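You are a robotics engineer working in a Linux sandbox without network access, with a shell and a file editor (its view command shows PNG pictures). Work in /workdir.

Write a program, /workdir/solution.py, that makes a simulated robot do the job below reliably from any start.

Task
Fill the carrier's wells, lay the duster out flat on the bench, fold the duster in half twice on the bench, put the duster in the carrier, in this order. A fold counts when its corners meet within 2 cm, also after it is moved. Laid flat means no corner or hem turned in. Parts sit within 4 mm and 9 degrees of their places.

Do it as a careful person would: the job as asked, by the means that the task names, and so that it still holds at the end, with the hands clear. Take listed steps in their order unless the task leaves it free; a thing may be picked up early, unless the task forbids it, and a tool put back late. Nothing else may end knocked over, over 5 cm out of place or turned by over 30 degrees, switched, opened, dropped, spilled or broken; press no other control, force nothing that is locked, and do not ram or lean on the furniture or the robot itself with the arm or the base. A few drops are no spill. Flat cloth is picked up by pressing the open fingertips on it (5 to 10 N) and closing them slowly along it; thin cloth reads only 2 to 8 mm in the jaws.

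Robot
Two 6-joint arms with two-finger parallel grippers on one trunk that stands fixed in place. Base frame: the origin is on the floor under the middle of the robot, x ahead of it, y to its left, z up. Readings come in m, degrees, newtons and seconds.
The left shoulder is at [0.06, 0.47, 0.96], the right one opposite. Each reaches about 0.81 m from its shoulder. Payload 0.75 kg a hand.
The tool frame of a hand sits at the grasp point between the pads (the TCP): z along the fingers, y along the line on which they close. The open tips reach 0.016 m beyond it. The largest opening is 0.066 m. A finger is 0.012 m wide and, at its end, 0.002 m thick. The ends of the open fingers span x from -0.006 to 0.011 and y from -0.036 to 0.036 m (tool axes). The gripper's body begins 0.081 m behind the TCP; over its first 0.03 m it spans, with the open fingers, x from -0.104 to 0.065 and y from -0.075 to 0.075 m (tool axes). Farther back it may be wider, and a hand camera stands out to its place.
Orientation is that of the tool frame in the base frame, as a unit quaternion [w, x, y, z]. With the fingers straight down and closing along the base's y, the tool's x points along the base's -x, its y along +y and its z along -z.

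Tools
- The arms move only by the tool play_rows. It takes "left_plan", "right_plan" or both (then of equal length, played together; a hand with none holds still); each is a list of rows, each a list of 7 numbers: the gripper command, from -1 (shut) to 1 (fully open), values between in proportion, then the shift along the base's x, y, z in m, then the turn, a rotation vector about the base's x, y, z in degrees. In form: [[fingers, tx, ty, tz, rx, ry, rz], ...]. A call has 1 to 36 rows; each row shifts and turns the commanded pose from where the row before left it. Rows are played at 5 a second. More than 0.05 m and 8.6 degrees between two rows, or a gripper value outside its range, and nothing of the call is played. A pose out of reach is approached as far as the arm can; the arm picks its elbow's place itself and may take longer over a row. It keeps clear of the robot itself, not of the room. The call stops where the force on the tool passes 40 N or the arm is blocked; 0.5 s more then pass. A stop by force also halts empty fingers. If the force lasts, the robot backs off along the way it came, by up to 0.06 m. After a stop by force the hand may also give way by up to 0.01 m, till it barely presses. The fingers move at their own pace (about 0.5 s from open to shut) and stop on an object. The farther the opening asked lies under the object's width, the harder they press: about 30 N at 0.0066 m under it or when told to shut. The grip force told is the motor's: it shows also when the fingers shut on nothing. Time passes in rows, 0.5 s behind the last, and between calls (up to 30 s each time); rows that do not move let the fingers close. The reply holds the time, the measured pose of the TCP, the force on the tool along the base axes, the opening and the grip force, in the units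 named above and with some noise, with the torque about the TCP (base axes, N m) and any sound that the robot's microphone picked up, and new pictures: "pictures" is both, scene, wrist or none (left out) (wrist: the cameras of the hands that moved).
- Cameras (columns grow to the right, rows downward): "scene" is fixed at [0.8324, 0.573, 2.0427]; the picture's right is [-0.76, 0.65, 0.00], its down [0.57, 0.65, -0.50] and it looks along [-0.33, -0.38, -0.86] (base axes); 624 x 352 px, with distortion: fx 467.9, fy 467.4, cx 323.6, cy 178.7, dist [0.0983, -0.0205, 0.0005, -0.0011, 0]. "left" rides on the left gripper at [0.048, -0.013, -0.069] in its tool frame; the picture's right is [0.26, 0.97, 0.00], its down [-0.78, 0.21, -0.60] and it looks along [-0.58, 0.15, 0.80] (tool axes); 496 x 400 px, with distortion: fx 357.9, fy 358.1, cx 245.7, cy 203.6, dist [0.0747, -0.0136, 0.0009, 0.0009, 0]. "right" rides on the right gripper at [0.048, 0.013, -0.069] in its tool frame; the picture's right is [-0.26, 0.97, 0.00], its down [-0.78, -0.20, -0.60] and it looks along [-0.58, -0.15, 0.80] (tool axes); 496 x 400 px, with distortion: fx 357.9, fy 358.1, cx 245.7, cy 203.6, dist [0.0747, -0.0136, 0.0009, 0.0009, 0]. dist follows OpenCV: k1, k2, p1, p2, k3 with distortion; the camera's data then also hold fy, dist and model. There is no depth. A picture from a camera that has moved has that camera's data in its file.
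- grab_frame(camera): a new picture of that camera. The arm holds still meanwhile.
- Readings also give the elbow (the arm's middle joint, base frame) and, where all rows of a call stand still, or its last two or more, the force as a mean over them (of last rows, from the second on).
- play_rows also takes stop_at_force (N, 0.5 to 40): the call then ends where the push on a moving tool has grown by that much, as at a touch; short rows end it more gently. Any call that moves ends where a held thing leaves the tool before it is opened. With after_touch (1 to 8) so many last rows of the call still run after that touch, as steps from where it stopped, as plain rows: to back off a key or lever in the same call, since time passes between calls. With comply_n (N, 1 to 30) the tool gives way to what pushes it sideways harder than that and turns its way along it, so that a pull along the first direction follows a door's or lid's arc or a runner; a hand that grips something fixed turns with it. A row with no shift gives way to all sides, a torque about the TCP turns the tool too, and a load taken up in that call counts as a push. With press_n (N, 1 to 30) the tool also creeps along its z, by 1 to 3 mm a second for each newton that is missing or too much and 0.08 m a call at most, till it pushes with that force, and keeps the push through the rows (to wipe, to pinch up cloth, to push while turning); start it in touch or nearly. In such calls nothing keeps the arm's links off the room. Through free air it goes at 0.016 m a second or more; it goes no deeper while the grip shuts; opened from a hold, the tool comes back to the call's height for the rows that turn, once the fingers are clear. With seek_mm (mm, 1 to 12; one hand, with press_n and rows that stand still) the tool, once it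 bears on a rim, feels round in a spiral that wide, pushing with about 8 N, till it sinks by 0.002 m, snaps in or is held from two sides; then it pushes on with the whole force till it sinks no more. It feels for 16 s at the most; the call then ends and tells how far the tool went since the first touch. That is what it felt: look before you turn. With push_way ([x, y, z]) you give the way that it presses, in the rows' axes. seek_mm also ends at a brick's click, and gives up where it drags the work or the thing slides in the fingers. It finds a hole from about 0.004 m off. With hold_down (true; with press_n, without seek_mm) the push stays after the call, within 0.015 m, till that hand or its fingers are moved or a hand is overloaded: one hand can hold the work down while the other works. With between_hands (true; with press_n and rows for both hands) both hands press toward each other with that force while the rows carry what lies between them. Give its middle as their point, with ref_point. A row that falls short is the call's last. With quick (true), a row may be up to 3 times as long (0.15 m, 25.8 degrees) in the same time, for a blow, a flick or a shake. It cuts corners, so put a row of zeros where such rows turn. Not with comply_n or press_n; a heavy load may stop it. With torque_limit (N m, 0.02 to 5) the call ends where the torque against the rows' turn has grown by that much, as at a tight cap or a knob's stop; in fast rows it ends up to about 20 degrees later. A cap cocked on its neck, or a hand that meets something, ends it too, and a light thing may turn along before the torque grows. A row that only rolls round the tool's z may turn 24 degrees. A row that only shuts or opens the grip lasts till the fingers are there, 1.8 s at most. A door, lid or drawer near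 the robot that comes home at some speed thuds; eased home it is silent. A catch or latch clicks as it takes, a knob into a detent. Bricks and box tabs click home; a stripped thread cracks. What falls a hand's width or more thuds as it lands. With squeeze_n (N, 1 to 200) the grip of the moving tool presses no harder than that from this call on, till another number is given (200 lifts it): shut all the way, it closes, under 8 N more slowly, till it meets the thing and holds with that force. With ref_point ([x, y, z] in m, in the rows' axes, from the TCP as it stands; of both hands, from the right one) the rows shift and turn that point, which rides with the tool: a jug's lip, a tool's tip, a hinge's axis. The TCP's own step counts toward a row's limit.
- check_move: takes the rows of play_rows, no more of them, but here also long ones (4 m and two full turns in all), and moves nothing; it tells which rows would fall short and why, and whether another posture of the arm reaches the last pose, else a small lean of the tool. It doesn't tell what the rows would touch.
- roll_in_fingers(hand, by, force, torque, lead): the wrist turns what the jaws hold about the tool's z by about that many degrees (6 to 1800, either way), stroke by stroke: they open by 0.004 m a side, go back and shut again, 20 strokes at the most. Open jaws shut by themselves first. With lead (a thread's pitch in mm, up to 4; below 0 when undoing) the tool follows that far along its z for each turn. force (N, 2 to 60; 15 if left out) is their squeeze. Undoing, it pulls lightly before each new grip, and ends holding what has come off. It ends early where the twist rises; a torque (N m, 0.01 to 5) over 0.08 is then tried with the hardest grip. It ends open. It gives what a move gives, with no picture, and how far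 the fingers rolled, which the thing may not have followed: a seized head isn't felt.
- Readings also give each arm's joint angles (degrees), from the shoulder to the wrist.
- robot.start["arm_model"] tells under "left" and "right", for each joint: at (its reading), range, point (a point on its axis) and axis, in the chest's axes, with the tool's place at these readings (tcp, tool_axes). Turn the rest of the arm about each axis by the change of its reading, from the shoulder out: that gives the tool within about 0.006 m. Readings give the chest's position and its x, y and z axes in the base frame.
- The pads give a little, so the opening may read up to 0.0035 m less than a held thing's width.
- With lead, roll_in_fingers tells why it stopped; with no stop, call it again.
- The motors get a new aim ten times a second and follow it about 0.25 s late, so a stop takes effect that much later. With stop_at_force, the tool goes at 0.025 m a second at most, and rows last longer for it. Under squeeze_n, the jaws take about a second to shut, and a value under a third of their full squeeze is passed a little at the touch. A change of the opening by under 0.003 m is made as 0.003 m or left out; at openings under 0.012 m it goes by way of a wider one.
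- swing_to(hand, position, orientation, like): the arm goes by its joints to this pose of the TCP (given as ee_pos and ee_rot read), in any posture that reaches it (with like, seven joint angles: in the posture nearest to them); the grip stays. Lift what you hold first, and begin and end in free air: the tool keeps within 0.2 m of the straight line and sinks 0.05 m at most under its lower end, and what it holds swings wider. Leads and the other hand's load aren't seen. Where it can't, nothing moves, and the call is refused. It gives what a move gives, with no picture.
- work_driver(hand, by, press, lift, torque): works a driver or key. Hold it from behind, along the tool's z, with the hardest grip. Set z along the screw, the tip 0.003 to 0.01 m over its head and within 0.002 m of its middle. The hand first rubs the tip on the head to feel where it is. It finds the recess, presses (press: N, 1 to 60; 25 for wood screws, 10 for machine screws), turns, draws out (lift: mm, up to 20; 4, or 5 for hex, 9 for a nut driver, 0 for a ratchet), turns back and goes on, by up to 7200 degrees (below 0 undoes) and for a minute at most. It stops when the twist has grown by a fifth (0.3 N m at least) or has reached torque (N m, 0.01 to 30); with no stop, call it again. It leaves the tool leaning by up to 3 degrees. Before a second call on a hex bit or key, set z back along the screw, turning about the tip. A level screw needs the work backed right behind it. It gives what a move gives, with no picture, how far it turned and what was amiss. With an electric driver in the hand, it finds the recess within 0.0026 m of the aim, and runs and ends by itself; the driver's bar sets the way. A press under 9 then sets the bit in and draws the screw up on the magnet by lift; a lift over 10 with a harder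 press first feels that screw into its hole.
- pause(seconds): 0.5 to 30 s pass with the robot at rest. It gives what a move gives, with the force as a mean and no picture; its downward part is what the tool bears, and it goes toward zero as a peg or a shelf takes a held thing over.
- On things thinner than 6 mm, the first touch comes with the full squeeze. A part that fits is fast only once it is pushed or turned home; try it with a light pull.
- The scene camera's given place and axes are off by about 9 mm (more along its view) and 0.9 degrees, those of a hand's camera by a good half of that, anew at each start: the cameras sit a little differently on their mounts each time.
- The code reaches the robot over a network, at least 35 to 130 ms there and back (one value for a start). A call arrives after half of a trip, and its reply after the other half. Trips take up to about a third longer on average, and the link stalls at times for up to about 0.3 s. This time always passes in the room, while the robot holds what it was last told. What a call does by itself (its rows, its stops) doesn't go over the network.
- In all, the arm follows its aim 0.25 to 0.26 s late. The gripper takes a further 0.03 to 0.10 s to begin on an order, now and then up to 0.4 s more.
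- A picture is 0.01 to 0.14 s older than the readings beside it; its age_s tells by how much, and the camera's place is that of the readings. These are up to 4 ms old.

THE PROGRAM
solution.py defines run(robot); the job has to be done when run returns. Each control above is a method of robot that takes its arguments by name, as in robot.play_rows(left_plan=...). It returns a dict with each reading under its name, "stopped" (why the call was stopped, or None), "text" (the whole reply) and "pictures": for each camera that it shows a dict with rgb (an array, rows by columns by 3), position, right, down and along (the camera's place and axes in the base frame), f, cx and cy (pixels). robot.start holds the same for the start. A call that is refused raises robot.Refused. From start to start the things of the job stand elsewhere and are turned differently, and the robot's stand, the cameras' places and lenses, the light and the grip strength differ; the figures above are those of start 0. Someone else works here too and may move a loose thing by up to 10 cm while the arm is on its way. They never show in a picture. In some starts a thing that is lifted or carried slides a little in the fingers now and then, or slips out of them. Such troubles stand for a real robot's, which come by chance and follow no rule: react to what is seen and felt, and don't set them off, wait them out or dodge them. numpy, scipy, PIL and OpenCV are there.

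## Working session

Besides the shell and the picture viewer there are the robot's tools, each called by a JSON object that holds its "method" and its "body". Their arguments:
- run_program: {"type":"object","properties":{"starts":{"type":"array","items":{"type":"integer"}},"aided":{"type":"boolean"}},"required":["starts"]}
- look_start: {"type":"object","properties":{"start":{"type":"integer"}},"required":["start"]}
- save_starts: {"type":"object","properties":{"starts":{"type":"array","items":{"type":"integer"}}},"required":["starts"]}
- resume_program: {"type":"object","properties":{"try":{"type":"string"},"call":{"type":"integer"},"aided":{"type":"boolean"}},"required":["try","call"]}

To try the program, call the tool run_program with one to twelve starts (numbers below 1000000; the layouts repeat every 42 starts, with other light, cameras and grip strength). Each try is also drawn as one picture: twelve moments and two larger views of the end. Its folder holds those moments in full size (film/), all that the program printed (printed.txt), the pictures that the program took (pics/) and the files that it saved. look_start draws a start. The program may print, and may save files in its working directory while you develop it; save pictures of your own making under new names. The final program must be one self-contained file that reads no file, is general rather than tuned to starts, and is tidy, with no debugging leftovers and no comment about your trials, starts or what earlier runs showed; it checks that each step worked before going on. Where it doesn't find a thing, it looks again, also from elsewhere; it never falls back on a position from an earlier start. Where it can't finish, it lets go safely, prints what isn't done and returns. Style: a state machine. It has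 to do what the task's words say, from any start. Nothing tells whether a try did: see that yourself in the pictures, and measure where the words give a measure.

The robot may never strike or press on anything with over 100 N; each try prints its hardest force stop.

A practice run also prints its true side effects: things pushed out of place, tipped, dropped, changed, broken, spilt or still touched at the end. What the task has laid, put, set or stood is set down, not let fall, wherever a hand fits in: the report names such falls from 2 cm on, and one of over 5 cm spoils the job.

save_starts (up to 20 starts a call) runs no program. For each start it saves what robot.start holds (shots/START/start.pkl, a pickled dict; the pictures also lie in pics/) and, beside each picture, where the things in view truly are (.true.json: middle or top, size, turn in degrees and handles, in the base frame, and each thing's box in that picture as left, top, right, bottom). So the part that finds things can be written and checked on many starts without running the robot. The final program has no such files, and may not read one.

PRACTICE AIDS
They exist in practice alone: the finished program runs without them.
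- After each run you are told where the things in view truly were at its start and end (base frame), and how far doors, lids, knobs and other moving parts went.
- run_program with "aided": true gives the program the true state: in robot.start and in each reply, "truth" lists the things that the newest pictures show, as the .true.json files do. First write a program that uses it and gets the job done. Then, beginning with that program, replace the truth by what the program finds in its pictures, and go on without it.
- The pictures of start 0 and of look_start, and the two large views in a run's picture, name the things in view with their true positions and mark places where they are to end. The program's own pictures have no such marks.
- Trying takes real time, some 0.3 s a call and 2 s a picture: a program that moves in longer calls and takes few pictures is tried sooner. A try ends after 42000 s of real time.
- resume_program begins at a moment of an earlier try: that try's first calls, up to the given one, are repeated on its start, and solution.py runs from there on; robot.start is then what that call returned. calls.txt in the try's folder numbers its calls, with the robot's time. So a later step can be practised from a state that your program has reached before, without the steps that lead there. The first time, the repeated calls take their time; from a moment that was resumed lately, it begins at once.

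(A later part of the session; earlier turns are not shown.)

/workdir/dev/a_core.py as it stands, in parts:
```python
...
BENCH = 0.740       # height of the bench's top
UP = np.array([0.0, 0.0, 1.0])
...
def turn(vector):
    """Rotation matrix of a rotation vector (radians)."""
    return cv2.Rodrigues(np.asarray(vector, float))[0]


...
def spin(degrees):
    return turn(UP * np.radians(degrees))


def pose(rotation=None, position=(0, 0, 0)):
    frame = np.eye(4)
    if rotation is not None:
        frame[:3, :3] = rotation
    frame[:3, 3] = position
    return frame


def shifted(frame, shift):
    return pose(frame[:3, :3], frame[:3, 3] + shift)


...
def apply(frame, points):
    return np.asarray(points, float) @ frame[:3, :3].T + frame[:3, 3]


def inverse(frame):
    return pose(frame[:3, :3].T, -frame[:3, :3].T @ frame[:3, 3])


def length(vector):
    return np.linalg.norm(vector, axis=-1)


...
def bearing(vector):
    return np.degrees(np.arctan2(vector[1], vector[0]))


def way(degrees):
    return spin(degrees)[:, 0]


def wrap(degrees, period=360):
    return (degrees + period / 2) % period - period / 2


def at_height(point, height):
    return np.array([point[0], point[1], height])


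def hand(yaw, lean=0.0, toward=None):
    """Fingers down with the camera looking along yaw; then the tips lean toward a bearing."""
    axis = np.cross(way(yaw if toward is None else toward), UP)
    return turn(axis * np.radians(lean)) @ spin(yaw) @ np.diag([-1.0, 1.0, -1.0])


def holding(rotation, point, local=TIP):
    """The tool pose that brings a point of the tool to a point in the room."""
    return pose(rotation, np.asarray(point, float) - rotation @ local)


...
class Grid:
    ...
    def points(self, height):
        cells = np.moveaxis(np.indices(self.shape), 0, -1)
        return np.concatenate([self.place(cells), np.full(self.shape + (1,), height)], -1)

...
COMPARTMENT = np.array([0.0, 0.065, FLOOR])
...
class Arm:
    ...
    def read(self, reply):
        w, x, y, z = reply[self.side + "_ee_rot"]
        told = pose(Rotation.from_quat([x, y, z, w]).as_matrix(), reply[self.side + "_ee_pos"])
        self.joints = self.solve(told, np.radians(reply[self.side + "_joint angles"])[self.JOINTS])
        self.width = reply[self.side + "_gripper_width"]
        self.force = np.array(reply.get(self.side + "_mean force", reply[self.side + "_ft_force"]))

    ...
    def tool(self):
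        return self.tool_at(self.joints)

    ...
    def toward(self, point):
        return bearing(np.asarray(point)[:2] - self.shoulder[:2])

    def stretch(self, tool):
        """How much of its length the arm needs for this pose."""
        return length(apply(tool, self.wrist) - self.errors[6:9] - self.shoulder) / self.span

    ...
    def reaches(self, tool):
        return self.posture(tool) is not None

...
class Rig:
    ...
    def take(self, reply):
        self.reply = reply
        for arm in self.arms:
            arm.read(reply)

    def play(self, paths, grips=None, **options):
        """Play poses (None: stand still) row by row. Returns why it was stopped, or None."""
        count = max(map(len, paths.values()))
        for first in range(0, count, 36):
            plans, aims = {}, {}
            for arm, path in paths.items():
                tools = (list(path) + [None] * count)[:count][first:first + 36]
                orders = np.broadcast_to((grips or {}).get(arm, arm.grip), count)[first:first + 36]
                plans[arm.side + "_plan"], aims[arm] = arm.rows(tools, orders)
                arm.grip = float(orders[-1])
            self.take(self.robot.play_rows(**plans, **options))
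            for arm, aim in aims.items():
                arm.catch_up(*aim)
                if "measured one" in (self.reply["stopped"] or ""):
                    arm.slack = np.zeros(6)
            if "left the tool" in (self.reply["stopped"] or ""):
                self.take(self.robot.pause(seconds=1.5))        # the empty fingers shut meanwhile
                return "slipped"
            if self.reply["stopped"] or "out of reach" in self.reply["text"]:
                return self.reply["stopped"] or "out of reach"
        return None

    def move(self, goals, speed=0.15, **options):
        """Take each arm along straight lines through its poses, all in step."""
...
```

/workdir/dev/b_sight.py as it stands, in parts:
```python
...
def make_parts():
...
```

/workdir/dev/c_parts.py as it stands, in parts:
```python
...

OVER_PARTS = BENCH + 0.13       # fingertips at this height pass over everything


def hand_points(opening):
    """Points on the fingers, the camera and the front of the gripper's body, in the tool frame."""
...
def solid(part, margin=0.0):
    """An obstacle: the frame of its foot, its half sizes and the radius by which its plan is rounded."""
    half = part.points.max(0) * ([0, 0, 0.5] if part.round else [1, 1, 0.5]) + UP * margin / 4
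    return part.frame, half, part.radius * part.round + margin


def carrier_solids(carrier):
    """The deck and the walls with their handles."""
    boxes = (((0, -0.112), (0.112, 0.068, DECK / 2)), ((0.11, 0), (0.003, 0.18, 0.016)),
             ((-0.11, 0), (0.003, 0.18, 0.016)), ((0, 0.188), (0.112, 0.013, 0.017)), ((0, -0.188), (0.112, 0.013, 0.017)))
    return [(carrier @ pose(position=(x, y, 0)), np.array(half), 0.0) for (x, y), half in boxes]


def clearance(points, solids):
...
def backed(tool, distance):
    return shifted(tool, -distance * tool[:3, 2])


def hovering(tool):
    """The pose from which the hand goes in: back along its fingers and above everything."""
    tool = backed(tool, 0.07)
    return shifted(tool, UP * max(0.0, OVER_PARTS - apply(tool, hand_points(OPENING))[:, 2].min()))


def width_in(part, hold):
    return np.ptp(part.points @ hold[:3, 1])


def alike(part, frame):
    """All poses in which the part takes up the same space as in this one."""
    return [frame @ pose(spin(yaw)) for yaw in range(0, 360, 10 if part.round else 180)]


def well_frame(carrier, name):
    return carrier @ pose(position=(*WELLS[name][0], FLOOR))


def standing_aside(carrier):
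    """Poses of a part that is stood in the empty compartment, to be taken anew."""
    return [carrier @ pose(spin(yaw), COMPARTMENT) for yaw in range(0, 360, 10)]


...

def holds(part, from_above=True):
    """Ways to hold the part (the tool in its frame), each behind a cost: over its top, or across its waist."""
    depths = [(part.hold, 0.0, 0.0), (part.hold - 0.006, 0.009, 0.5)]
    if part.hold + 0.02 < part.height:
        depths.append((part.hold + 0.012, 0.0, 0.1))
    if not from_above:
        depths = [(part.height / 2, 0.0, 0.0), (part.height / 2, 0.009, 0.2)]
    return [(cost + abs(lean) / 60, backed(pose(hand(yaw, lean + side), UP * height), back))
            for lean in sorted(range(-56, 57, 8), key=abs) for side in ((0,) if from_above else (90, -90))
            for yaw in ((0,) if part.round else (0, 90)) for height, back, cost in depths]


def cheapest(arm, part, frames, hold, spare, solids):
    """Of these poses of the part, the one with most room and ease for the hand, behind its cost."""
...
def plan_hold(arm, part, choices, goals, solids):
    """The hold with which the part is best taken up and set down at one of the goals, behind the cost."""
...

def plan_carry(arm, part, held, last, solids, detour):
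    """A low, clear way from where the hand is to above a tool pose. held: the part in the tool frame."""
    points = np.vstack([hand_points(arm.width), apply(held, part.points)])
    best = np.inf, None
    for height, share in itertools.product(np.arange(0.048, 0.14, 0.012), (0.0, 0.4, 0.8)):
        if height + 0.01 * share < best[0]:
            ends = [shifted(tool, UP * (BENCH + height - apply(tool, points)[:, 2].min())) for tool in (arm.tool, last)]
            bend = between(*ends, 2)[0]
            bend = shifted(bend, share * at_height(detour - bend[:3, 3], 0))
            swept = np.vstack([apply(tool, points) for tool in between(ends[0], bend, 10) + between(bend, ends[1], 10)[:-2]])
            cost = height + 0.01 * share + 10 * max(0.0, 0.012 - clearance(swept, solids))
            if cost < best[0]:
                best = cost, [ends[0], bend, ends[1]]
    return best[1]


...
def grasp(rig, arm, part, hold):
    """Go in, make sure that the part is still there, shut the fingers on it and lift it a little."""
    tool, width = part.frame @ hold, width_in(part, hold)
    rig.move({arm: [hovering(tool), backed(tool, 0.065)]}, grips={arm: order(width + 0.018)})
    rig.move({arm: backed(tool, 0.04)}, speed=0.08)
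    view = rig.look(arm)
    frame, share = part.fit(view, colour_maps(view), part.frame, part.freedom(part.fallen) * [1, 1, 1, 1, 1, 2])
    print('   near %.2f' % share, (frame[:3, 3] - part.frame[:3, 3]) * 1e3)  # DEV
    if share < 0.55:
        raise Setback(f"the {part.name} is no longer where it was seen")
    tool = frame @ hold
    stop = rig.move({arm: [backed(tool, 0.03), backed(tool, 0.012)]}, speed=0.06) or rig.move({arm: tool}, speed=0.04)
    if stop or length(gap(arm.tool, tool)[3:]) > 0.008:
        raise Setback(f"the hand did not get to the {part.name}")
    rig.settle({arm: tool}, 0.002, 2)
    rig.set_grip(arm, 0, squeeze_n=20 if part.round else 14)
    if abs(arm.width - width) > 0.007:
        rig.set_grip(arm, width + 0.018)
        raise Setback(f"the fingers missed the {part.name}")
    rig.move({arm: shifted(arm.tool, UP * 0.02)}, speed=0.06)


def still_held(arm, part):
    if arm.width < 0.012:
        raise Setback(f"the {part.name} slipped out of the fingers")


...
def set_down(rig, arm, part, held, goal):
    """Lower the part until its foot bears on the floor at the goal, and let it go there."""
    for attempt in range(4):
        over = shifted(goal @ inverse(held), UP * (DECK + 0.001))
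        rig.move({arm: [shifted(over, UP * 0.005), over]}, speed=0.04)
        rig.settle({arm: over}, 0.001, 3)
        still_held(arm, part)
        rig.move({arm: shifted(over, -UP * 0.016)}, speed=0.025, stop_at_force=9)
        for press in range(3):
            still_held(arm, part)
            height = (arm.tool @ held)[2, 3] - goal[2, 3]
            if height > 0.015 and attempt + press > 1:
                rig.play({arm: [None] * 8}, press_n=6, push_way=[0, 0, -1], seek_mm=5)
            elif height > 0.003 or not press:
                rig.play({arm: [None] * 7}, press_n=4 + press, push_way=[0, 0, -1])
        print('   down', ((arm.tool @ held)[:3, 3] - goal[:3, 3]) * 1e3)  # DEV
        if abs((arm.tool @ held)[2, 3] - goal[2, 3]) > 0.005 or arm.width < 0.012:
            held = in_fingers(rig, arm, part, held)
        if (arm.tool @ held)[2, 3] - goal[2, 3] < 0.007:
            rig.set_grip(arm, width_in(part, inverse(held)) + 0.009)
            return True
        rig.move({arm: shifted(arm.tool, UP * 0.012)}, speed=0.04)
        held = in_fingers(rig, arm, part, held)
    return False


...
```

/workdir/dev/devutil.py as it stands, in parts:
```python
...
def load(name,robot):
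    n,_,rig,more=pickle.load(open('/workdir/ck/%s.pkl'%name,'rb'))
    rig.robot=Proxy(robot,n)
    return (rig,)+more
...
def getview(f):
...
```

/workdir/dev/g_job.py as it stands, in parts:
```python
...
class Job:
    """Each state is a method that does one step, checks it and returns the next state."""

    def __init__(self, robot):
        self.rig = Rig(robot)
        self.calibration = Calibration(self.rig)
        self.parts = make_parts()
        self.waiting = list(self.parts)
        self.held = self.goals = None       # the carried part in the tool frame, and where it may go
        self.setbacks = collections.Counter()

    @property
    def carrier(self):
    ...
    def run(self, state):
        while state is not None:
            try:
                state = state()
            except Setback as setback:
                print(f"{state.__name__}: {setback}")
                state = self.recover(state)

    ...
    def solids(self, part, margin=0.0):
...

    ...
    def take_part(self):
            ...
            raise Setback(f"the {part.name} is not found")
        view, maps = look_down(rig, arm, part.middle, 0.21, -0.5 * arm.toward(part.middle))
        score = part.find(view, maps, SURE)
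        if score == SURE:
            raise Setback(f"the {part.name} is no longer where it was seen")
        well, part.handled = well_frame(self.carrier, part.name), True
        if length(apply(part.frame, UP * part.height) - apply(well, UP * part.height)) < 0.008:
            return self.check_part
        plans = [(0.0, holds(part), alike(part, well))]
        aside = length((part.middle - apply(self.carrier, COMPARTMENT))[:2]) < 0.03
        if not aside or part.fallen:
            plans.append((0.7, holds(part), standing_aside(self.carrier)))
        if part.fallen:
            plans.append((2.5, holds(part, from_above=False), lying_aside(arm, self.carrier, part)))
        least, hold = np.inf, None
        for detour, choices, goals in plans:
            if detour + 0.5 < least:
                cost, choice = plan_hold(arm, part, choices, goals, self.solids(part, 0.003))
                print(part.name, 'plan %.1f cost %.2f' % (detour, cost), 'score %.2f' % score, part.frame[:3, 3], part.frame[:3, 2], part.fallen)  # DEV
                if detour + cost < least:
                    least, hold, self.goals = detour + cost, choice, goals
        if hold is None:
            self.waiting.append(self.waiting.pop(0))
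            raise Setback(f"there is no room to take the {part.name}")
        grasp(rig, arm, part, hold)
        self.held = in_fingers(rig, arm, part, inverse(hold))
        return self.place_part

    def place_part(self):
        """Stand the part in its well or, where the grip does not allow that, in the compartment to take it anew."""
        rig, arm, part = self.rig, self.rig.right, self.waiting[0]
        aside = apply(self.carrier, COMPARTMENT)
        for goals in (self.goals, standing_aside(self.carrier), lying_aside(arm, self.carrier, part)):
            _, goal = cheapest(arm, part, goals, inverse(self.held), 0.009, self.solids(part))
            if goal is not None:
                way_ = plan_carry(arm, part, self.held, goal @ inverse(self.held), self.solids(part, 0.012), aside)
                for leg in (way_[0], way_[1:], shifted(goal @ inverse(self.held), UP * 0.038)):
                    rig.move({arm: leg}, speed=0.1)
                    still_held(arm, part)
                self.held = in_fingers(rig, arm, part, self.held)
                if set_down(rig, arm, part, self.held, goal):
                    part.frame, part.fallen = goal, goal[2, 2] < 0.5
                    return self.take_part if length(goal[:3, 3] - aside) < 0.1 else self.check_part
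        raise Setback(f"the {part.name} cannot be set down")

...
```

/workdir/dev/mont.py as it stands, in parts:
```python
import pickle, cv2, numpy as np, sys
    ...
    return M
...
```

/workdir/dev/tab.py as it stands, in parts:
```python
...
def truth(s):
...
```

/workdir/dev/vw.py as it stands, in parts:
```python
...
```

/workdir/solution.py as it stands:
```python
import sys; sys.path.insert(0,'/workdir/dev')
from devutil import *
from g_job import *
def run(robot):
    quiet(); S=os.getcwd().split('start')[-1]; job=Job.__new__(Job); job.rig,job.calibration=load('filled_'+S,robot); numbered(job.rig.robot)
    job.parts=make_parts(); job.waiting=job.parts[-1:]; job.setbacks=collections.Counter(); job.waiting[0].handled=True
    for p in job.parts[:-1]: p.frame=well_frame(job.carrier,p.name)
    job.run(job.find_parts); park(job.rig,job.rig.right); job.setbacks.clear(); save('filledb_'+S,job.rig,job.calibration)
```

View /workdir/dev/v.png

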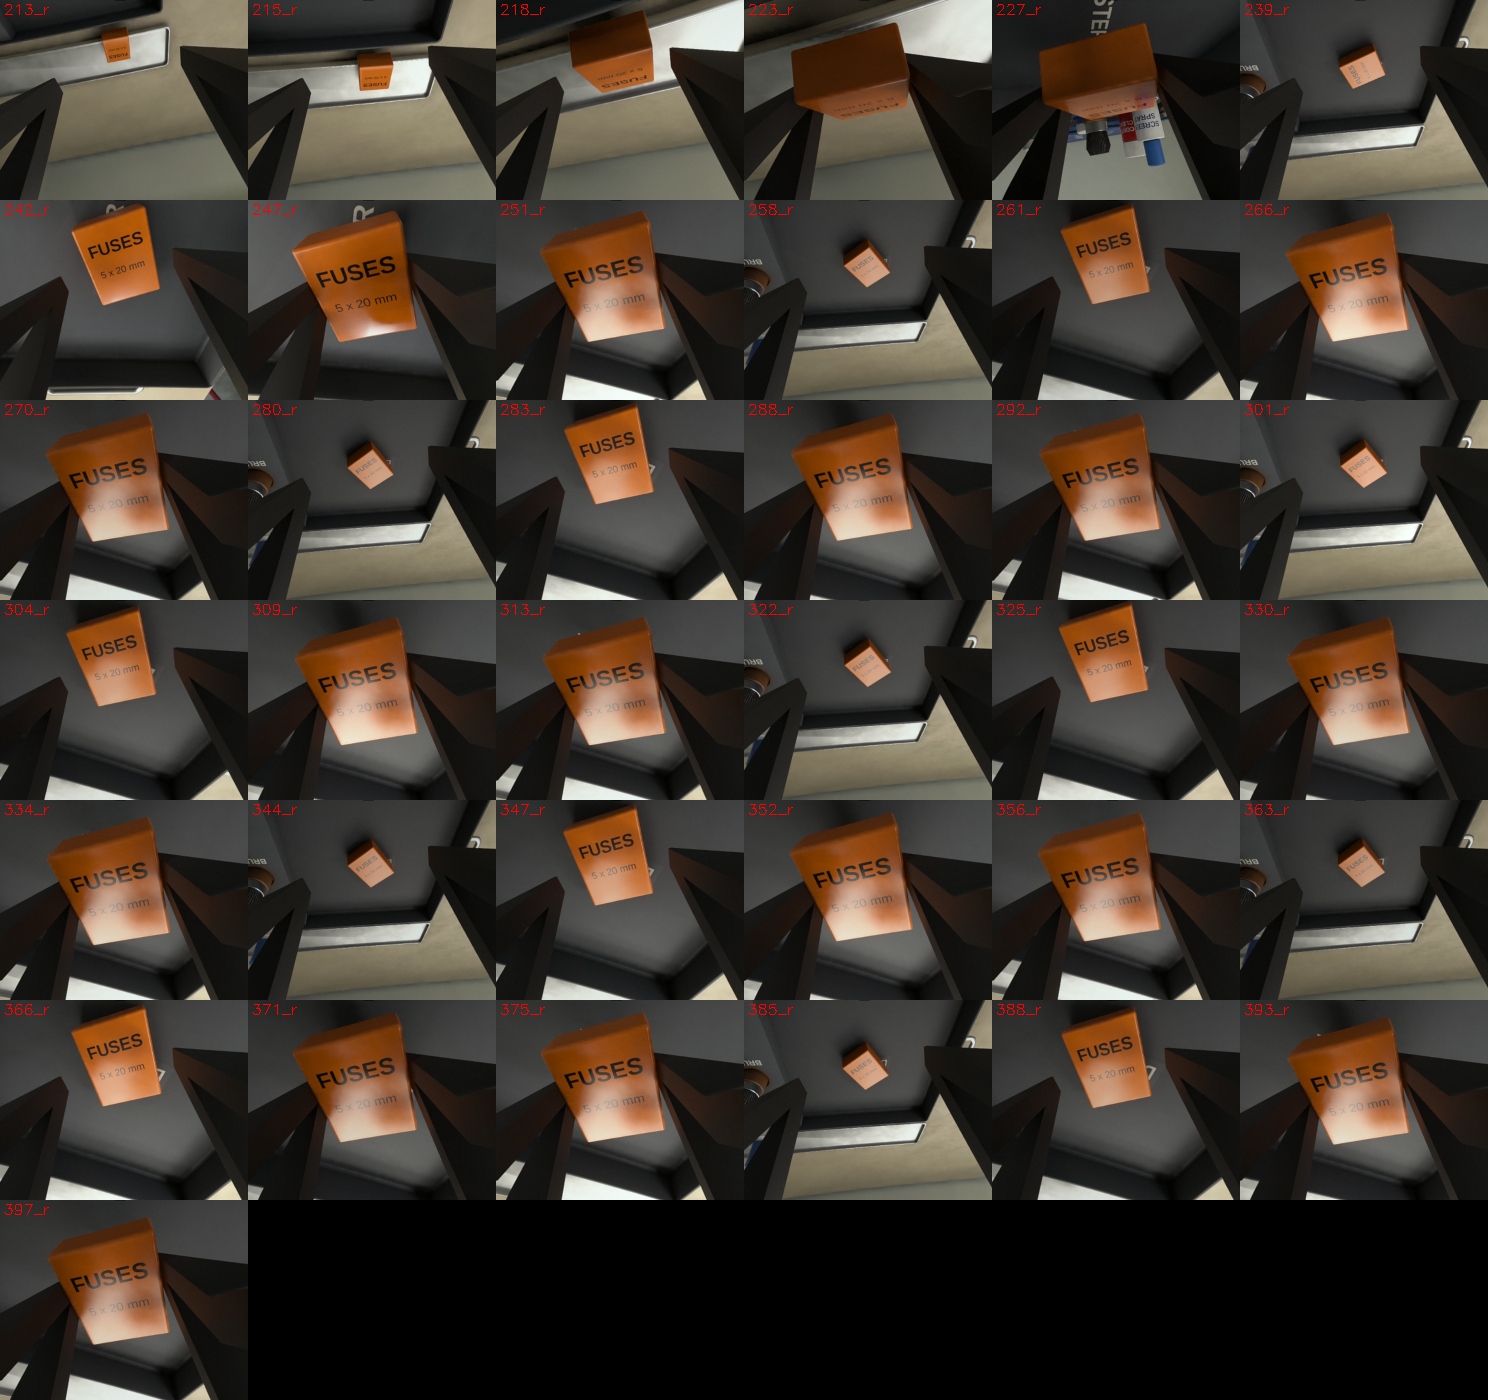

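```bash
cd /workdir && grep -E 'STOP' runs/066*/log.txt | cut -c1-70 | head; grep 'in hand' runs/066*/log.txt | awk '{gsub(/[][]/,""); if ($10>6||$10<-6||$8>6||$8<-6||$6>5||$6<-5) print}' | head; cat > dev/t35.py <<'E'
import sys,glob,re; sys.path.insert(0,'/workdir/dev')
from devutil import *
from c_parts import *
n,_,rig,(cal,)=pickle.load(open('/workdir/ck/filled_0.pkl','rb'))
for f in sorted(glob.glob('/workdir/runs/066_start0/views/???_r.pkl'))[:11]:
    v=getview(f); t=v.truth.get('carrier'); print(f[-9:],t and t.get('top',t.get('centre')), v.tool[:3,3],v.tool[:3,2],v.tool[:3,0])
v=getview('/workdir/runs/066_start0/views/227_r.pkl'); T=shifted(v.tool,-UP*0.036); P=apply(T,hand_points(0.05))
print(clearance(P,carrier_solids(cal.carrier)))
for s in carrier_solids(cal.carrier):
    c=[clearance(p[None]+0,[s]) if p[2]>BENCH+0.015 else 1 for p in P]; i=np.argmin(c); print(np.round(c[i],4),hand_points(0.05)[i],apply(inverse(cal.carrier),P[i]))
print(apply(inverse(cal.carrier)@T,[(0.048,0.013,-0.069),(0.065,0,-0.081),(0.065,0,-0.111)]))
E
python3 dev/t35.py; rm -rf runs/066_start0/pics runs/066_start0/views/????_r.pkl; df -h /workdir | tail -1
```

```text
736    STOP row 1 (right hand): the held thing left the tool; the comm
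1167    STOP row 2 (right hand): the held thing left the tool; the com
1169    STOP row 1 (right hand): the held thing left the tool; the com
1856    STOP row 1 (right hand): the held thing left the tool; the com
2273    STOP row 2 (right hand): the held thing left the tool; the com
2477    STOP row 1 (right hand): the held thing left the tool; the com
3162    STOP row 1 (right hand): the held thing left the tool; the com
3471    STOP row 1 (right hand): the held thing left the tool; the com
590    in hand 1.00 -0.1 -0.4 -0.1  0.1 -0.2 17.2 0.0411
1149    in hand 1.00  0.8  1.6  0.2 -0.1  0.1 10.8 0.0411
1856    in hand 0.95  2.1  4.4  0.7 -0.3 -4.8 20.9 0.0292
2477    in hand 0.97 -0.5  0.6 -0.5 -0.7 -2.1 20.4 0.0156
213_r.pkl [0.41, -0.128, 0.744] [ 0.4648 -0.0914  0.98  ] [ 0.1749  0.1149 -0.9779] [-0.9648 -0.178  -0.1935]
215_r.pkl [0.41, -0.128, 0.744] [ 0.475  -0.1075  0.896 ] [ 0.1581  0.1302 -0.9788] [-0.9325 -0.3061 -0.1914]
218_r.pkl [0.41, -0.128, 0.744] [ 0.5447 -0.0805  0.8005] [ 0.4316  0.0196 -0.9019] [-0.8999 -0.0604 -0.4319]
223_r.pkl [0.41, -0.128, 0.744] [ 0.5628 -0.0773  0.791 ] [ 0.4251  0.0245 -0.9048] [-0.9025 -0.0648 -0.4258]
227_r.pkl [0.41, -0.128, 0.744] [ 0.408  -0.128   0.7967] [ 0.3104 -0.5641 -0.7651] [-0.3722  0.6685 -0.6439]
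239_r.pkl [0.41, -0.128, 0.744] [ 0.3253 -0.1617  0.9028] [ 0.1195  0.1497 -0.9815] [-0.9249 -0.3427 -0.1649]
242_r.pkl [0.41, -0.128, 0.744] [ 0.4106 -0.1275  0.8005] [-0.0707 -0.0777 -0.9945] [ 0.4828 -0.875   0.0341]
247_r.pkl [0.41, -0.128, 0.744] [ 0.4063 -0.1289  0.7825] [ 0.0169 -0.0133 -0.9998] [ 0.4892 -0.872   0.0199]
251_r.pkl [0.41, -0.128, 0.744] [ 0.4105 -0.1297  0.8001] [-0.0028 -0.0062 -1.    ] [-0.713  -0.7012  0.0063]
258_r.pkl [0.41, -0.128, 0.744] [ 0.3231 -0.1626  0.9005] [ 0.1684  0.1421 -0.9754] [-0.9089 -0.3606 -0.2095]
261_r.pkl [0.41, -0.128, 0.744] [ 0.4092 -0.1273  0.8   ] [-0.0227 -0.0612 -0.9979] [-0.7318 -0.679   0.0582]
0.0019302304352015742
0.0167 [0.006  0.0339 0.    ] [0.0277 0.0855 0.0167]
0.0167 [0.006  0.0339 0.    ] [0.0277 0.0855 0.0167]
0.0167 [0.006  0.0339 0.    ] [0.0277 0.0855 0.0167]
0.0067 [ 0.065  0.03  -0.081] [-0.0153  0.1728  0.0407]
0.0167 [0.006  0.0339 0.    ] [0.0277 0.0855 0.0167]
[[-0.0224  0.147   0.0425]
 [-0.0427  0.1607  0.0408]
 [-0.0505  0.1783  0.0638]]
/dev/vda        252G  3.9G   78G   5% /
```

```bash
cd /workdir && python3 - <<'E'
s=open('dev/c_parts.py').read()
a=s.index('def standing_aside'); b=s.index('def holds')
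s=s[:a]+'''def standing_aside(carrier, anywhere):
    """Poses of a part that is stood in the empty compartment, to be taken anew."""
    spots = [(0, 0, 0)] + [(x, y, 0) for x in (-0.05, 0.05) for y in (-0.03, 0.05)] * anywhere
    return [carrier @ pose(spin(yaw), COMPARTMENT + spot) for spot in spots for yaw in range(0, 360, 15)]


def lying_aside(arm, carrier, part):
    """Poses of a part that is laid in the compartment with room before its top for the hand."""
    middle, frames = apply(carrier, COMPARTMENT), []
    for heading, roll in itertools.product(range(-75, 76, 15), range(0, 360, 180 if part.round else 90)):
        rotation = spin(arm.toward(middle) + heading) @ turn([0, -np.pi / 2, 0]) @ spin(roll)
        top = middle - 0.02 * rotation[:, 2] - UP * (part.points @ rotation[2]).min()
        frames.append(holding(rotation, top, UP * min(part.height, 0.055)))
    return frames


'''+s[b:]
s=s.replace("""    rig.move({arm: shifted(arm.tool, UP * 0.02)}, speed=0.06)
""","""    rig.move({arm: shifted(arm.tool, UP * 0.02)}, speed=0.06)
    still_held(arm, part)
""")
open('dev/c_parts.py','w').write(s)
s=open('dev/g_job.py').read()
s=s.replace("""aside = length((part.middle - apply(self.carrier, COMPARTMENT))[:2]) < 0.03""","""aside = length((part.middle - apply(self.carrier, COMPARTMENT))[:2]) < 0.08""")
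s=s.replace("holds(part), standing_aside(self.carrier))","holds(part), standing_aside(self.carrier, part.fallen))")
s=s.replace("(self.goals, standing_aside(self.carrier),","(self.goals, standing_aside(self.carrier, True),")
s=s.replace("goal, goal[2, 2] < 0.5","goal, bool(goal[2, 2] < 0.5)")
s=s.replace("""        while state is not None:
            try:""","""        visits = collections.Counter()
        while state is not None and visits[state] < self.patience:
            visits[state] += 1
            try:""").replace('''returns the next state."""
''','''returns the next state."""

    patience = 24       # visits to one state
''')
open('dev/g_job.py','w').write(s)
s=open('dev/a_core.py').read()
s=s.replace('''        for arm in self.arms:
            arm.read(reply)
''','''        if "left the tool" in (reply["stopped"] or ""):
            self.reply = dict(reply, stopped="slipped")
            reply = self.robot.pause(seconds=1.5)       # the empty fingers shut meanwhile
        for arm in self.arms:
            arm.read(reply)
''')
s=s.replace('''            if "left the tool" in (self.reply["stopped"] or ""):
                self.take(self.robot.pause(seconds=1.5))        # the empty fingers shut meanwhile
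                return "slipped"
''','')
s=s.replace('''if "measured one" in (self.reply["stopped"] or ""):''','''if "measured one" in (self.reply["stopped"] or "") or self.reply["stopped"] == "slipped":''')
open('dev/a_core.py','w').write(s)
E
sed -i 's/job.run(job.find_parts)/job.patience=5; job.run(job.find_parts)/' solution.py
```

```text
(no output)
```

{"method": "resume_program", "body": {"try": "065_start0", "call": 211, "aided": true}}

```text
start 0: the program ran to its end; ended at 361 s after 21 calls; force stops 0; side effects: none; picture: runs/067_start0/film.png
truly, at the start (base frame, m): screen spray middle [0.606, -0.273, 0.796], turned -85.0 degrees; contact cleaner middle [0.595, -0.143, 0.791], turned -85.0 degrees; dusting brush middle [0.585, -0.019, 0.784], turned -85.0 degrees; heat paste middle [0.612, -0.338, 0.767], turned -85.0 degrees; solder dispenser middle [0.601, -0.208, 0.775], turned -85.0 degrees; fuse pack middle [0.59, -0.079, 0.77], turned -85.0 degrees; duster middle [0.475, 0.264, 0.761], its own corners [[0.448, 0.268, 0.741], [0.4, 0.195, 0.761], [0.602, 0.248, 0.741], [0.502, 0.373, 0.742]], 24% lying open; bench top [0.594, -0.098, 0.74], turned -85.0 degrees; carrier top [0.409, -0.129, 0.744], turned -85.0 degrees; folded blue t-shirt middle [0.522, -0.591, 0.769], turned -84.0 degrees; folded blue t-shirt middle [0.529, -0.597, 0.749], turned -87.0 degrees
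truly, at the end (base frame, m): screen spray middle [0.495, -0.266, 0.796], turned -140.0 degrees; contact cleaner middle [0.5, -0.329, 0.791], turned -100.0 degrees; dusting brush middle [0.426, -0.272, 0.784], turned -49.0 degrees; heat paste middle [0.433, -0.335, 0.767], turned -52.0 degrees; solder dispenser middle [0.356, -0.279, 0.775], turned -80.0 degrees; fuse pack middle [0.56, -0.076, 0.761], turned -86.0 degrees; duster middle [0.475, 0.264, 0.761], its own corners [[0.448, 0.268, 0.741], [0.4, 0.195, 0.761], [0.602, 0.248, 0.741], [0.502, 0.373, 0.742]], 24% lying open; bench top [0.594, -0.098, 0.74], turned -85.0 degrees; carrier top [0.41, -0.128, 0.744], turned -85.0 degrees; blue plug middle [0.261, 0.661, 0.746], turned -85.0 degrees; blue lead middle [0.391, 0.671, 0.743]; folded blue t-shirt middle [0.522, -0.591, 0.769], turned -84.0 degrees; white plug middle [0.253, 0.716, 0.746], turned -85.0 degrees; folded blue t-shirt middle [0.529, -0.597, 0.749], turned -87.0 degrees; white lead middle [0.387, 0.726, 0.743]; blue plug middle [0.522, 0.683, 0.746], turned -85.0 degrees
232 CHECKPOINT filledb_0 try 067_start0 call 232
```

```bash
cd /workdir && cut -c1-130 runs/067*/log.txt | head -40; python3 dev/vw.py 7 0.4 067_start0:0-400
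```

```text
215 fuse pack plan 0.0 cost inf score 0.80 [ 0.5398 -0.0795  0.7664] [ 0.9633  0.0679 -0.2597] True
215 fuse pack plan 0.7 cost inf score 0.80 [ 0.5398 -0.0795  0.7664] [ 0.9633  0.0679 -0.2597] True
215 fuse pack plan 2.5 cost inf score 0.80 [ 0.5398 -0.0795  0.7664] [ 0.9633  0.0679 -0.2597] True
215 take_part: there is no room to take the fuse pack
219 fuse pack plan 0.0 cost inf score 0.77 [ 0.54   -0.0796  0.7663] [ 0.9635  0.0667 -0.2594] True
219 fuse pack plan 0.7 cost inf score 0.77 [ 0.54   -0.0796  0.7663] [ 0.9635  0.0667 -0.2594] True
219 fuse pack plan 2.5 cost inf score 0.77 [ 0.54   -0.0796  0.7663] [ 0.9635  0.0667 -0.2594] True
219 take_part: there is no room to take the fuse pack
223 fuse pack plan 0.0 cost inf score 0.79 [ 0.5398 -0.0793  0.7665] [ 0.9626  0.0691 -0.2621] True
223 fuse pack plan 0.7 cost inf score 0.79 [ 0.5398 -0.0793  0.7665] [ 0.9626  0.0691 -0.2621] True
223 fuse pack plan 2.5 cost inf score 0.79 [ 0.5398 -0.0793  0.7665] [ 0.9626  0.0691 -0.2621] True
223 take_part: there is no room to take the fuse pack
227 fuse pack plan 0.0 cost inf score 0.80 [ 0.5403 -0.079   0.7653] [ 0.9654  0.0638 -0.2529] True
227 fuse pack plan 0.7 cost inf score 0.80 [ 0.5403 -0.079   0.7653] [ 0.9654  0.0638 -0.2529] True
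227 fuse pack plan 2.5 cost inf score 0.80 [ 0.5403 -0.079   0.7653] [ 0.9654  0.0638 -0.2529] True
227 take_part: there is no room to take the fuse pack
231 fuse pack plan 0.0 cost inf score 0.79 [ 0.5403 -0.0789  0.7656] [ 0.9646  0.0638 -0.2558] True
231 fuse pack plan 0.7 cost inf score 0.79 [ 0.5403 -0.0789  0.7656] [ 0.9646  0.0638 -0.2558] True
231 fuse pack plan 2.5 cost inf score 0.79 [ 0.5403 -0.0789  0.7656] [ 0.9646  0.0638 -0.2558] True
231 take_part: there is no room to take the fuse pack
232 CHECKPOINT filledb_0 232
```

View /workdir/dev/v.png

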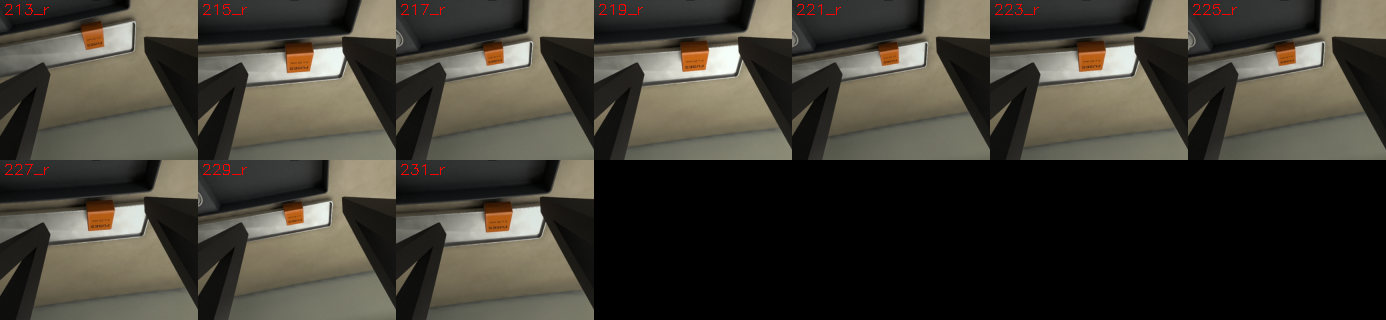

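```bash
cd /workdir && python3 - <<'E'
s=open('dev/c_parts.py').read()
a=s.index('def lying_aside'); b=s.index('def holds')
s=s[:a]+'''def lying_aside(arm, carrier, part, anyhow):
    """Poses of a part that is laid in the compartment: anyhow, or with room before its top for the hand."""
    middle, frames = apply(carrier, COMPARTMENT), []
    for heading in range(-180, 180, 20) if anyhow else range(-40, 41, 20):
        for roll in range(0, 360, 180 if part.round else 90):
            rotation = spin(arm.toward(middle) + heading) @ turn([0, -np.pi / 2, 0]) @ spin(roll)
            top = middle + (0.04 if anyhow else -0.02) * rotation[:, 2] - UP * (part.points @ rotation[2]).min()
            frames.append(holding(rotation, top, UP * min(part.height, 0.07)))
    return frames


'''+s[b:]
s=s.replace('''def plan_carry(''','''def plan_move(arm, part, carrier, solids):
    """The hold for a part and where it may go with it: into its well or, failing that, a step nearer."""
    plans = [(0.0, holds(part), alike(part, well_frame(carrier, part.name)))]
    if part.fallen or length((part.middle - apply(carrier, COMPARTMENT))[:2]) > 0.08:
        plans.append((0.7, holds(part), standing_aside(carrier, part.fallen)))
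    if part.fallen:
        plans += [(detour, holds(part, from_above=False), lying_aside(arm, carrier, part, anyhow))
                  for detour, anyhow in ((5.0, False), (8.0, True))]
    best = np.inf, None, None
    for detour, choices, goals in plans:
        if detour + 0.5 < best[0]:
            cost, hold = plan_hold(arm, part, choices, goals, solids)
            print('   plan %.1f cost %.2f' % (detour, cost))  # DEV
            if detour + cost < best[0]:
                best = detour + cost, hold, goals
    return best[1:]


def plan_carry(''')
open('dev/c_parts.py','w').write(s)
s=open('dev/g_job.py').read()
a=s.index('        plans = [(0.0'); b=s.index('        if hold is None:')
s=s[:a]+'''        print(part.name, 'score %.2f' % score, part.frame[:3, 3], part.frame[:3, 2], part.fallen)  # DEV
        hold, self.goals = plan_move(arm, part, self.carrier, self.solids(part, 0.003))
'''+s[b:]
s=s.replace("lying_aside(arm, self.carrier, part))","lying_aside(arm, self.carrier, part, True))")
open('dev/g_job.py','w').write(s)
E
cat > dev/t36.py <<'E'
import sys,glob,re,io,contextlib; sys.path.insert(0,'/workdir/dev')
from devutil import *
from c_parts import *
S=sys.argv[1]; rng=np.random.default_rng(int(S))
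n,_,rig,(cal,)=pickle.load(open('/workdir/ck/filled_%s.pkl'%S,'rb')); C=cal.carrier; arm=rig.right
ys={'heat paste':-0.15,'contact cleaner':0.045,'screen spray':-0.085,'dusting brush':0.17,'solder dispenser':-0.02,'fuse pack':0.11}
for k in range(6):
    res=[]; t0=time.time()
    for trial in range(int(sys.argv[2])):
        parts=make_parts()
        for i,p in enumerate(parts): p.frame=well_frame(C,p.name) if i<k else C@pose(position=(0.195,ys[p.name],0.004))
        p=parts[k]; solids=carrier_solids(C)+[solid(o,0.003) for o in parts if o is not p]
        while True:
            yaw=rng.uniform(0,360); R=spin(yaw)@turn([0,np.pi/2,0]); mid=apply(C,(0.195,ys[p.name],0.006))+way(yaw)*rng.uniform(0,0.04)+at_height(rng.normal(0,0.012,3),0)
            f=holding(R,mid-UP*(p.points@R[2]).min(),UP*p.height/2)
            dense=np.vstack([p.points*[1,1,0]+UP*z for z in np.linspace(0,p.height,8)])
            if clearance(apply(f,dense),solids)>-0.002: break
        p.frame,p.fallen=f,True; seq=''
        for step in range(5):
            with contextlib.redirect_stdout(io.StringIO()): hold,goals=plan_move(arm,p,C,solids)
            if hold is None: seq+='X'; break
            if p.round: goals=[g2 for g in goals for g2 in alike(p,g)] if goals[0][2,2]<0.5 else goals
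            _,g=cheapest(arm,p,goals,hold,0.009,solids)
            if g is None: seq+='?'; break
            p.frame,p.fallen=g,bool(g[2,2]<0.5)
            if length(g[:3,3]-well_frame(C,p.name)[:3,3])<0.005: seq+='W'; break
            seq+='l' if p.fallen else 's'
        res.append('%d:%s'%(yaw,seq))
    print(S,p.name,' '.join(res),'%.0fs'%(time.time()-t0),flush=True)
E
(timeout 550 python3 dev/t36.py 0 10 > /tmp/a.txt 2>&1 & timeout 550 python3 dev/t36.py 13 10 > /tmp/b.txt 2>&1; wait); cat /tmp/a.txt /tmp/b.txt
```

```text
0 heat paste 229:W 328:lW 293:W 10:X 138:X 247:W 205:W 320:lW 283:W 54:llW 5s
0 contact cleaner 241:lW 226:X 358:X 335:X 5:X 350:X 335:X 23:X 347:X 225:X 3s
0 screen spray 296:lW 28:llW 45:llW 310:lW 345:lW 50:llW 327:lW 188:lW 278:W 242:lW 10s
0 dusting brush 26:X 22:X 170:X 26:X 58:X 328:X 357:X 31:X 286:X 40:X 2s
0 solder dispenser 50:llW 152:lW 328:llW 276:llW 171:lW 336:llW 14:llW 292:lW 271:W 100:X 8s
0 fuse pack 323:X 242:sW 184:sW 200:sW 258:sW 206:sW 212:sW 123:X 92:X 351:X 4s
13 heat paste 311:lllll 340:lW 147:W 352:X 215:W 260:W 26:lllll 172:W 340:X 235:W 8s
13 contact cleaner 326:lW 13:X 199:W 182:W 167:W 121:X 21:X 11:X 41:lllll 189:W 6s
13 screen spray 358:lW 313:lllll 341:lllll 152:lllll 294:lllll 220:lllll 97:W 267:W 16:lW 139:W 16s
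13 dusting brush 179:W 187:W 79:lllll 121:X 7:X 162:W 175:W 321:lW 257:X 139:W 7s
13 solder dispenser 43:lllll 129:W 294:lllll 317:lllll 3:lW 76:lllll 138:W 151:lllll 91:lllll 297:lllll 11s
13 fuse pack 339:lllll 123:sW 263:sW 11:lllll 44:lllll 64:lllll 322:lllll 141:sW 359:lllll 338:lllll 10s
```

```bash
cd /workdir && python3 - <<'E'
s=open('dev/c_parts.py').read()
a=s.index('def lying_aside'); b=s.index('def plan_carry')
s=s[:a]+'''def lying_aside(carrier, part):
    """Poses of a part that is laid in the compartment."""
    frames = []
    for heading, ahead, roll in itertools.product(range(0, 360, 20), (0.04, -0.02), (0,) if part.round else (0, 90)):
        rotation = spin(heading) @ turn([0, -np.pi / 2, 0]) @ spin(roll)
        top = apply(carrier, COMPARTMENT) + ahead * rotation[:, 2] - UP * (part.points @ rotation[2]).min()
        frames.append(holding(rotation, top, UP * min(part.height, 0.07)))
    return frames


def top_holds(part):
    """Ways to hold the part over its top (the tool in its frame), each behind a cost."""
    depths = [(part.hold, 0.0, 0.0), (part.hold - 0.006, 0.009, 0.5)]
    if part.hold + 0.02 < part.height:
        depths.append((part.hold + 0.012, 0.0, 0.1))
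    return [(cost + abs(lean) / 60, backed(pose(hand(yaw, lean), UP * height), back))
            for lean in sorted(range(-56, 57, 8), key=abs) for yaw in ((0,) if part.round else (0, 90))
            for height, back, cost in depths]


def side_holds(part):
    """Ways to hold a lying part, from its side: across its waist or, if it is short, by its ends."""
    grips = [(0, 0.5, 0.0), (180, 0.5, 0.0)]
    grips += [(yaw, 0.5, 0.3) for yaw in (90, 270)] if part.height < 0.055 else [
        (yaw, share, 0.2) for yaw in (0, 180) for share in (0.25, 0.7)]
    return [(cost + abs(lean) / 90 + 30 * back,
             pose(spin(roll) @ turn([0, np.pi / 2, 0]), UP * share * part.height) @ backed(pose(hand(yaw, lean)), back))
            for lean in (0, 12, -12, 24, -24, 36, 48) for roll in ((0,) if part.round else (0, 90))
            for yaw, share, cost in grips for back in (0.004, 0.011)]


def cheapest(arm, part, frames, hold, spare, solids):
    """Of these poses of the part, the one with most room and ease for the hand, behind its cost."""
    points, rated = hand_points(min(width_in(part, hold) + spare, OPENING)), []
    for frame in frames:
        tool = frame @ hold
        if tool[2, 2] < -0.45 and abs(tool[2, 1]) < 0.6 and arm.stretch(tool) < 0.955:
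            room = clearance(apply(tool, points), solids)
            twist = abs(wrap(bearing(tool[:3, 1]) - 90 - arm.toward(tool[:3, 3])))
            if room > -0.001:
                strain = 20 * max(0, arm.stretch(tool) - 0.91) + twist / 200 + abs(tool[2, 1])
                rated.append((120 * max(0, 0.008 - room) + strain, frame))
    for cost, frame in sorted(rated, key=lambda choice: choice[0]):
        if arm.reaches(frame @ hold) and arm.reaches(hovering(frame @ hold)):
            return cost, frame
    return np.inf, None


def plan_hold(arm, part, start, holds, goals, solids):
    """The hold with which the part is best taken up and set down at one of the goals, behind the cost."""
    best, starts = (np.inf, None), alike(part, start)
    for cost, hold in holds:
        if cost < best[0]:
            taking, frame = cheapest(arm, part, starts, hold, SPARE, solids)
            if cost + taking < best[0]:
                cost += taking + (cheapest(arm, part, goals, hold, SPARE / 2, solids)[0] if goals else 0.0)
                if cost < best[0]:
                    best = cost, inverse(start) @ frame @ hold
    return best


def plan_move(arm, part, carrier, solids):
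    """The hold for a part and where it may go with it: into its well or, failing that, a step nearer."""
    well, aside = alike(part, well_frame(carrier, part.name)), standing_aside(carrier, part.fallen)
    cost, hold = plan_hold(arm, part, part.frame, top_holds(part), well, solids)
    if cost > 1.2 and (part.fallen or length((part.middle - apply(carrier, COMPARTMENT))[:2]) > 0.08):
        other_cost, other_hold = plan_hold(arm, part, part.frame, top_holds(part), aside, solids)
        if other_cost + 0.7 < cost:
            return other_hold, aside
    if hold is not None or not part.fallen:
        return hold, well
    useful = [(cost, hold) for cost, hold in top_holds(part)
              if hold[2, 2] > -0.9 and cheapest(arm, part, well + aside, hold, SPARE / 2, solids)[0] < 2]
    lying = lying_aside(carrier, part)
    handy = [frame for frame in lying if plan_hold(arm, part, frame, useful, None, solids)[0] < 3]
    for frames in (handy, lying):
        goals = [goal for frame in frames for goal in alike(part, frame)]
        _, hold = plan_hold(arm, part, part.frame, side_holds(part), goals, solids)
        if goals and hold is not None:
            return hold, goals
    return None, None


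'''+s[b:]
s=s.replace('''over everything
''','''over everything
SPARE = 0.016                   # the fingers go in this much wider than the part
''',1)
s=s.replace("width + 0.018","width + SPARE").replace("inverse(held)) + 0.009)","inverse(held)) + SPARE / 2)")
open('dev/c_parts.py','w').write(s)
s=open('dev/g_job.py').read()
s=s.replace("lying_aside(arm, self.carrier, part, True))","[part.frame])").replace("inverse(self.held), 0.009,","inverse(self.held), SPARE / 2,")
s=s.replace("return self.take_part if length(goal[:3, 3] - aside) < 0.1 else self.check_part","return self.check_part if length(gap(goal, well_frame(self.carrier, part.name))[3:]) < 0.005 else self.take_part")
open('dev/g_job.py','w').write(s)
E
sed -i '/if p.round: goals/d' dev/t36.py
(timeout 550 python3 dev/t36.py 0 10 > /tmp/a.txt 2>&1 & timeout 550 python3 dev/t36.py 13 10 > /tmp/b.txt 2>&1; wait); cat /tmp/a.txt /tmp/b.txt
```

```text
0 heat paste 229:W 328:lW 293:W 10:lW 138:W 247:W 205:W 320:lW 283:W 54:lW 25s
0 contact cleaner 241:lW 226:lW 358:X 335:lW 5:lW 350:lW 335:lW 23:X 347:lW 225:W 47s
0 screen spray 296:W 28:lW 45:lW 310:lW 345:lW 50:lW 327:lW 188:lW 278:W 242:W 52s
0 dusting brush 26:X 22:X 170:lW 26:X 58:X 328:X 357:X 31:X 286:X 40:X 65s
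0 solder dispenser 50:lW 152:lW 328:lW 276:lW 171:W 336:lW 14:lW 292:W 271:W 100:lW 40s
0 fuse pack 323:lsW 242:sW 184:sW 200:sW 258:sW 206:sW 212:sW 123:lsW 92:X 351:X 26s
13 heat paste 311:lW 340:lW 147:W 352:lW 215:W 260:W 26:lW 172:W 340:lW 235:W 42s
13 contact cleaner 326:lW 13:lW 199:W 182:W 167:W 121:lW 21:lW 11:lW 41:lW 189:W 51s
13 screen spray 358:lW 313:lW 341:lW 152:lW 294:lW 220:lW 97:W 267:W 16:lW 139:W 76s
13 dusting brush 179:W 187:W 79:lW 121:W 7:lW 162:W 175:W 321:lW 257:lW 139:W 45s
13 solder dispenser 43:lW 129:W 294:W 317:lW 3:lW 76:lW 138:W 151:lW 91:lW 297:W 44s
13 fuse pack 339:lsW 123:sW 263:sW 11:lsW 44:lsW 64:lsW 322:lsW 141:sW 359:lsW 338:lsW 55s
```

{"method": "resume_program", "body": {"try": "065_start0", "call": 211, "aided": true}}

```text
start 0: the program ran to its end; ended at 516 s after 112 calls; force stops 0; side effects: none; picture: runs/068_start0/film.png
truly, at the start (base frame, m): screen spray middle [0.606, -0.273, 0.796], turned -85.0 degrees; contact cleaner middle [0.595, -0.143, 0.791], turned -85.0 degrees; dusting brush middle [0.585, -0.019, 0.784], turned -85.0 degrees; heat paste middle [0.612, -0.338, 0.767], turned -85.0 degrees; solder dispenser middle [0.601, -0.208, 0.775], turned -85.0 degrees; fuse pack middle [0.59, -0.079, 0.77], turned -85.0 degrees; duster middle [0.475, 0.264, 0.761], its own corners [[0.448, 0.268, 0.741], [0.4, 0.195, 0.761], [0.602, 0.248, 0.741], [0.502, 0.373, 0.742]], 24% lying open; bench top [0.594, -0.098, 0.74], turned -85.0 degrees; carrier top [0.409, -0.129, 0.744], turned -85.0 degrees; folded blue t-shirt middle [0.522, -0.591, 0.769], turned -84.0 degrees; folded blue t-shirt middle [0.529, -0.597, 0.749], turned -87.0 degrees
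truly, at the end (base frame, m): screen spray middle [0.495, -0.266, 0.796], turned -140.0 degrees; contact cleaner middle [0.5, -0.329, 0.791], turned -100.0 degrees; dusting brush middle [0.426, -0.272, 0.784], turned -49.0 degrees; heat paste middle [0.433, -0.335, 0.767], turned -52.0 degrees; solder dispenser middle [0.356, -0.279, 0.775], turned -80.0 degrees; fuse pack middle [0.394, -0.12, 0.755], turned 50.0 degrees; duster middle [0.475, 0.264, 0.761], its own corners [[0.448, 0.268, 0.741], [0.4, 0.195, 0.761], [0.602, 0.248, 0.741], [0.502, 0.373, 0.742]], 24% lying open; bench top [0.594, -0.098, 0.74], turned -85.0 degrees; carrier top [0.41, -0.128, 0.744], turned -85.0 degrees; blue plug middle [0.261, 0.661, 0.746], turned -85.0 degrees; blue lead middle [0.391, 0.671, 0.743]; folded blue t-shirt middle [0.522, -0.591, 0.769], turned -84.0 degrees; folded blue t-shirt middle [0.529, -0.597, 0.749], turned -87.0 degrees; white plug middle [0.253, 0.716, 0.746], turned -85.0 degrees; white lead middle [0.387, 0.726, 0.743]; blue plug middle [0.522, 0.683, 0.746], turned -85.0 degrees
323 CHECKPOINT filledb_0 try 068_start0 call 323
```

```bash
cd /workdir && cut -c1-130 runs/068*/log.txt | head -30; python3 dev/vw.py 7 0.4 068_start0:0-400
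```

```text
215 fuse pack score 0.80 [ 0.54   -0.0794  0.7658] [ 0.9638  0.069  -0.2575] True
218    near 0.98 [ 0.5589 -0.8196  5.3119]
223    in hand 1.00 [-0.1 -0.8  0.1  1.3 -0.1 -0.3] 0.0411
227    in hand 0.98 [-0.2  0.3 -0.  -0.2  0.1 -0.3] 0.0411
235    down [2.8531 1.1184 3.3015]
239 fuse pack score 0.56 [ 0.4182 -0.1426  0.754 ] [-0.4884  0.8721 -0.0308] True
242    near 1.00 [0.1535 0.0488 2.058 ]
249    in hand 1.00 [-0.8 -0.3  0.3 -1.2 -0.6 -0.5] 0.0513
253    in hand 1.00 [ 0.1 -0.2 -0.   0.1  0.1  0.2] 0.0513
258    down [0.3489 0.2142 0.8439]
262 fuse pack score 0.52 [ 0.4203 -0.138   0.7511] [-0.7582  0.6518 -0.0154] True
265    near 1.00 [-1.3691 -0.1092  4.8587]
270    in hand 1.00 [-0.9 -1.1  0.  -1.9 -0.5 -2. ] 0.0513
274    in hand 1.00 [-0.1 -0.   0.1  0.1  0.  -0.3] 0.0513
278    down [0.5488 1.106  0.8951]
282 fuse pack score 0.48 [ 0.42   -0.1375  0.7524] [-0.7513  0.6593 -0.0292] True
285    near 1.00 [-1.2025  0.0634  3.4584]
290    in hand 1.00 [-1.  -0.4 -0.1  0.1 -0.1  0.4] 0.0513
294    in hand 1.00 [ 0.1 -0.1 -0.1 -0.3 -0.1 -0.1] 0.0513
299    down [ 0.6135 -0.9624  1.2335]
303 fuse pack score 0.51 [ 0.4199 -0.1398  0.7523] [-0.7488  0.6622 -0.0288] True
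306    near 1.00 [-0.9138 -0.0652  3.6166]
311    in hand 1.00 [-0.9 -0.9 -0.1  0.9 -0.5 -0.9] 0.0513
315    in hand 1.00 [ 0.  -0.1  0.  -0.   0.2 -0.2] 0.0513
321    down [-0.1147  1.3292  0.8754]
323 CHECKPOINT filledb_0 323
```

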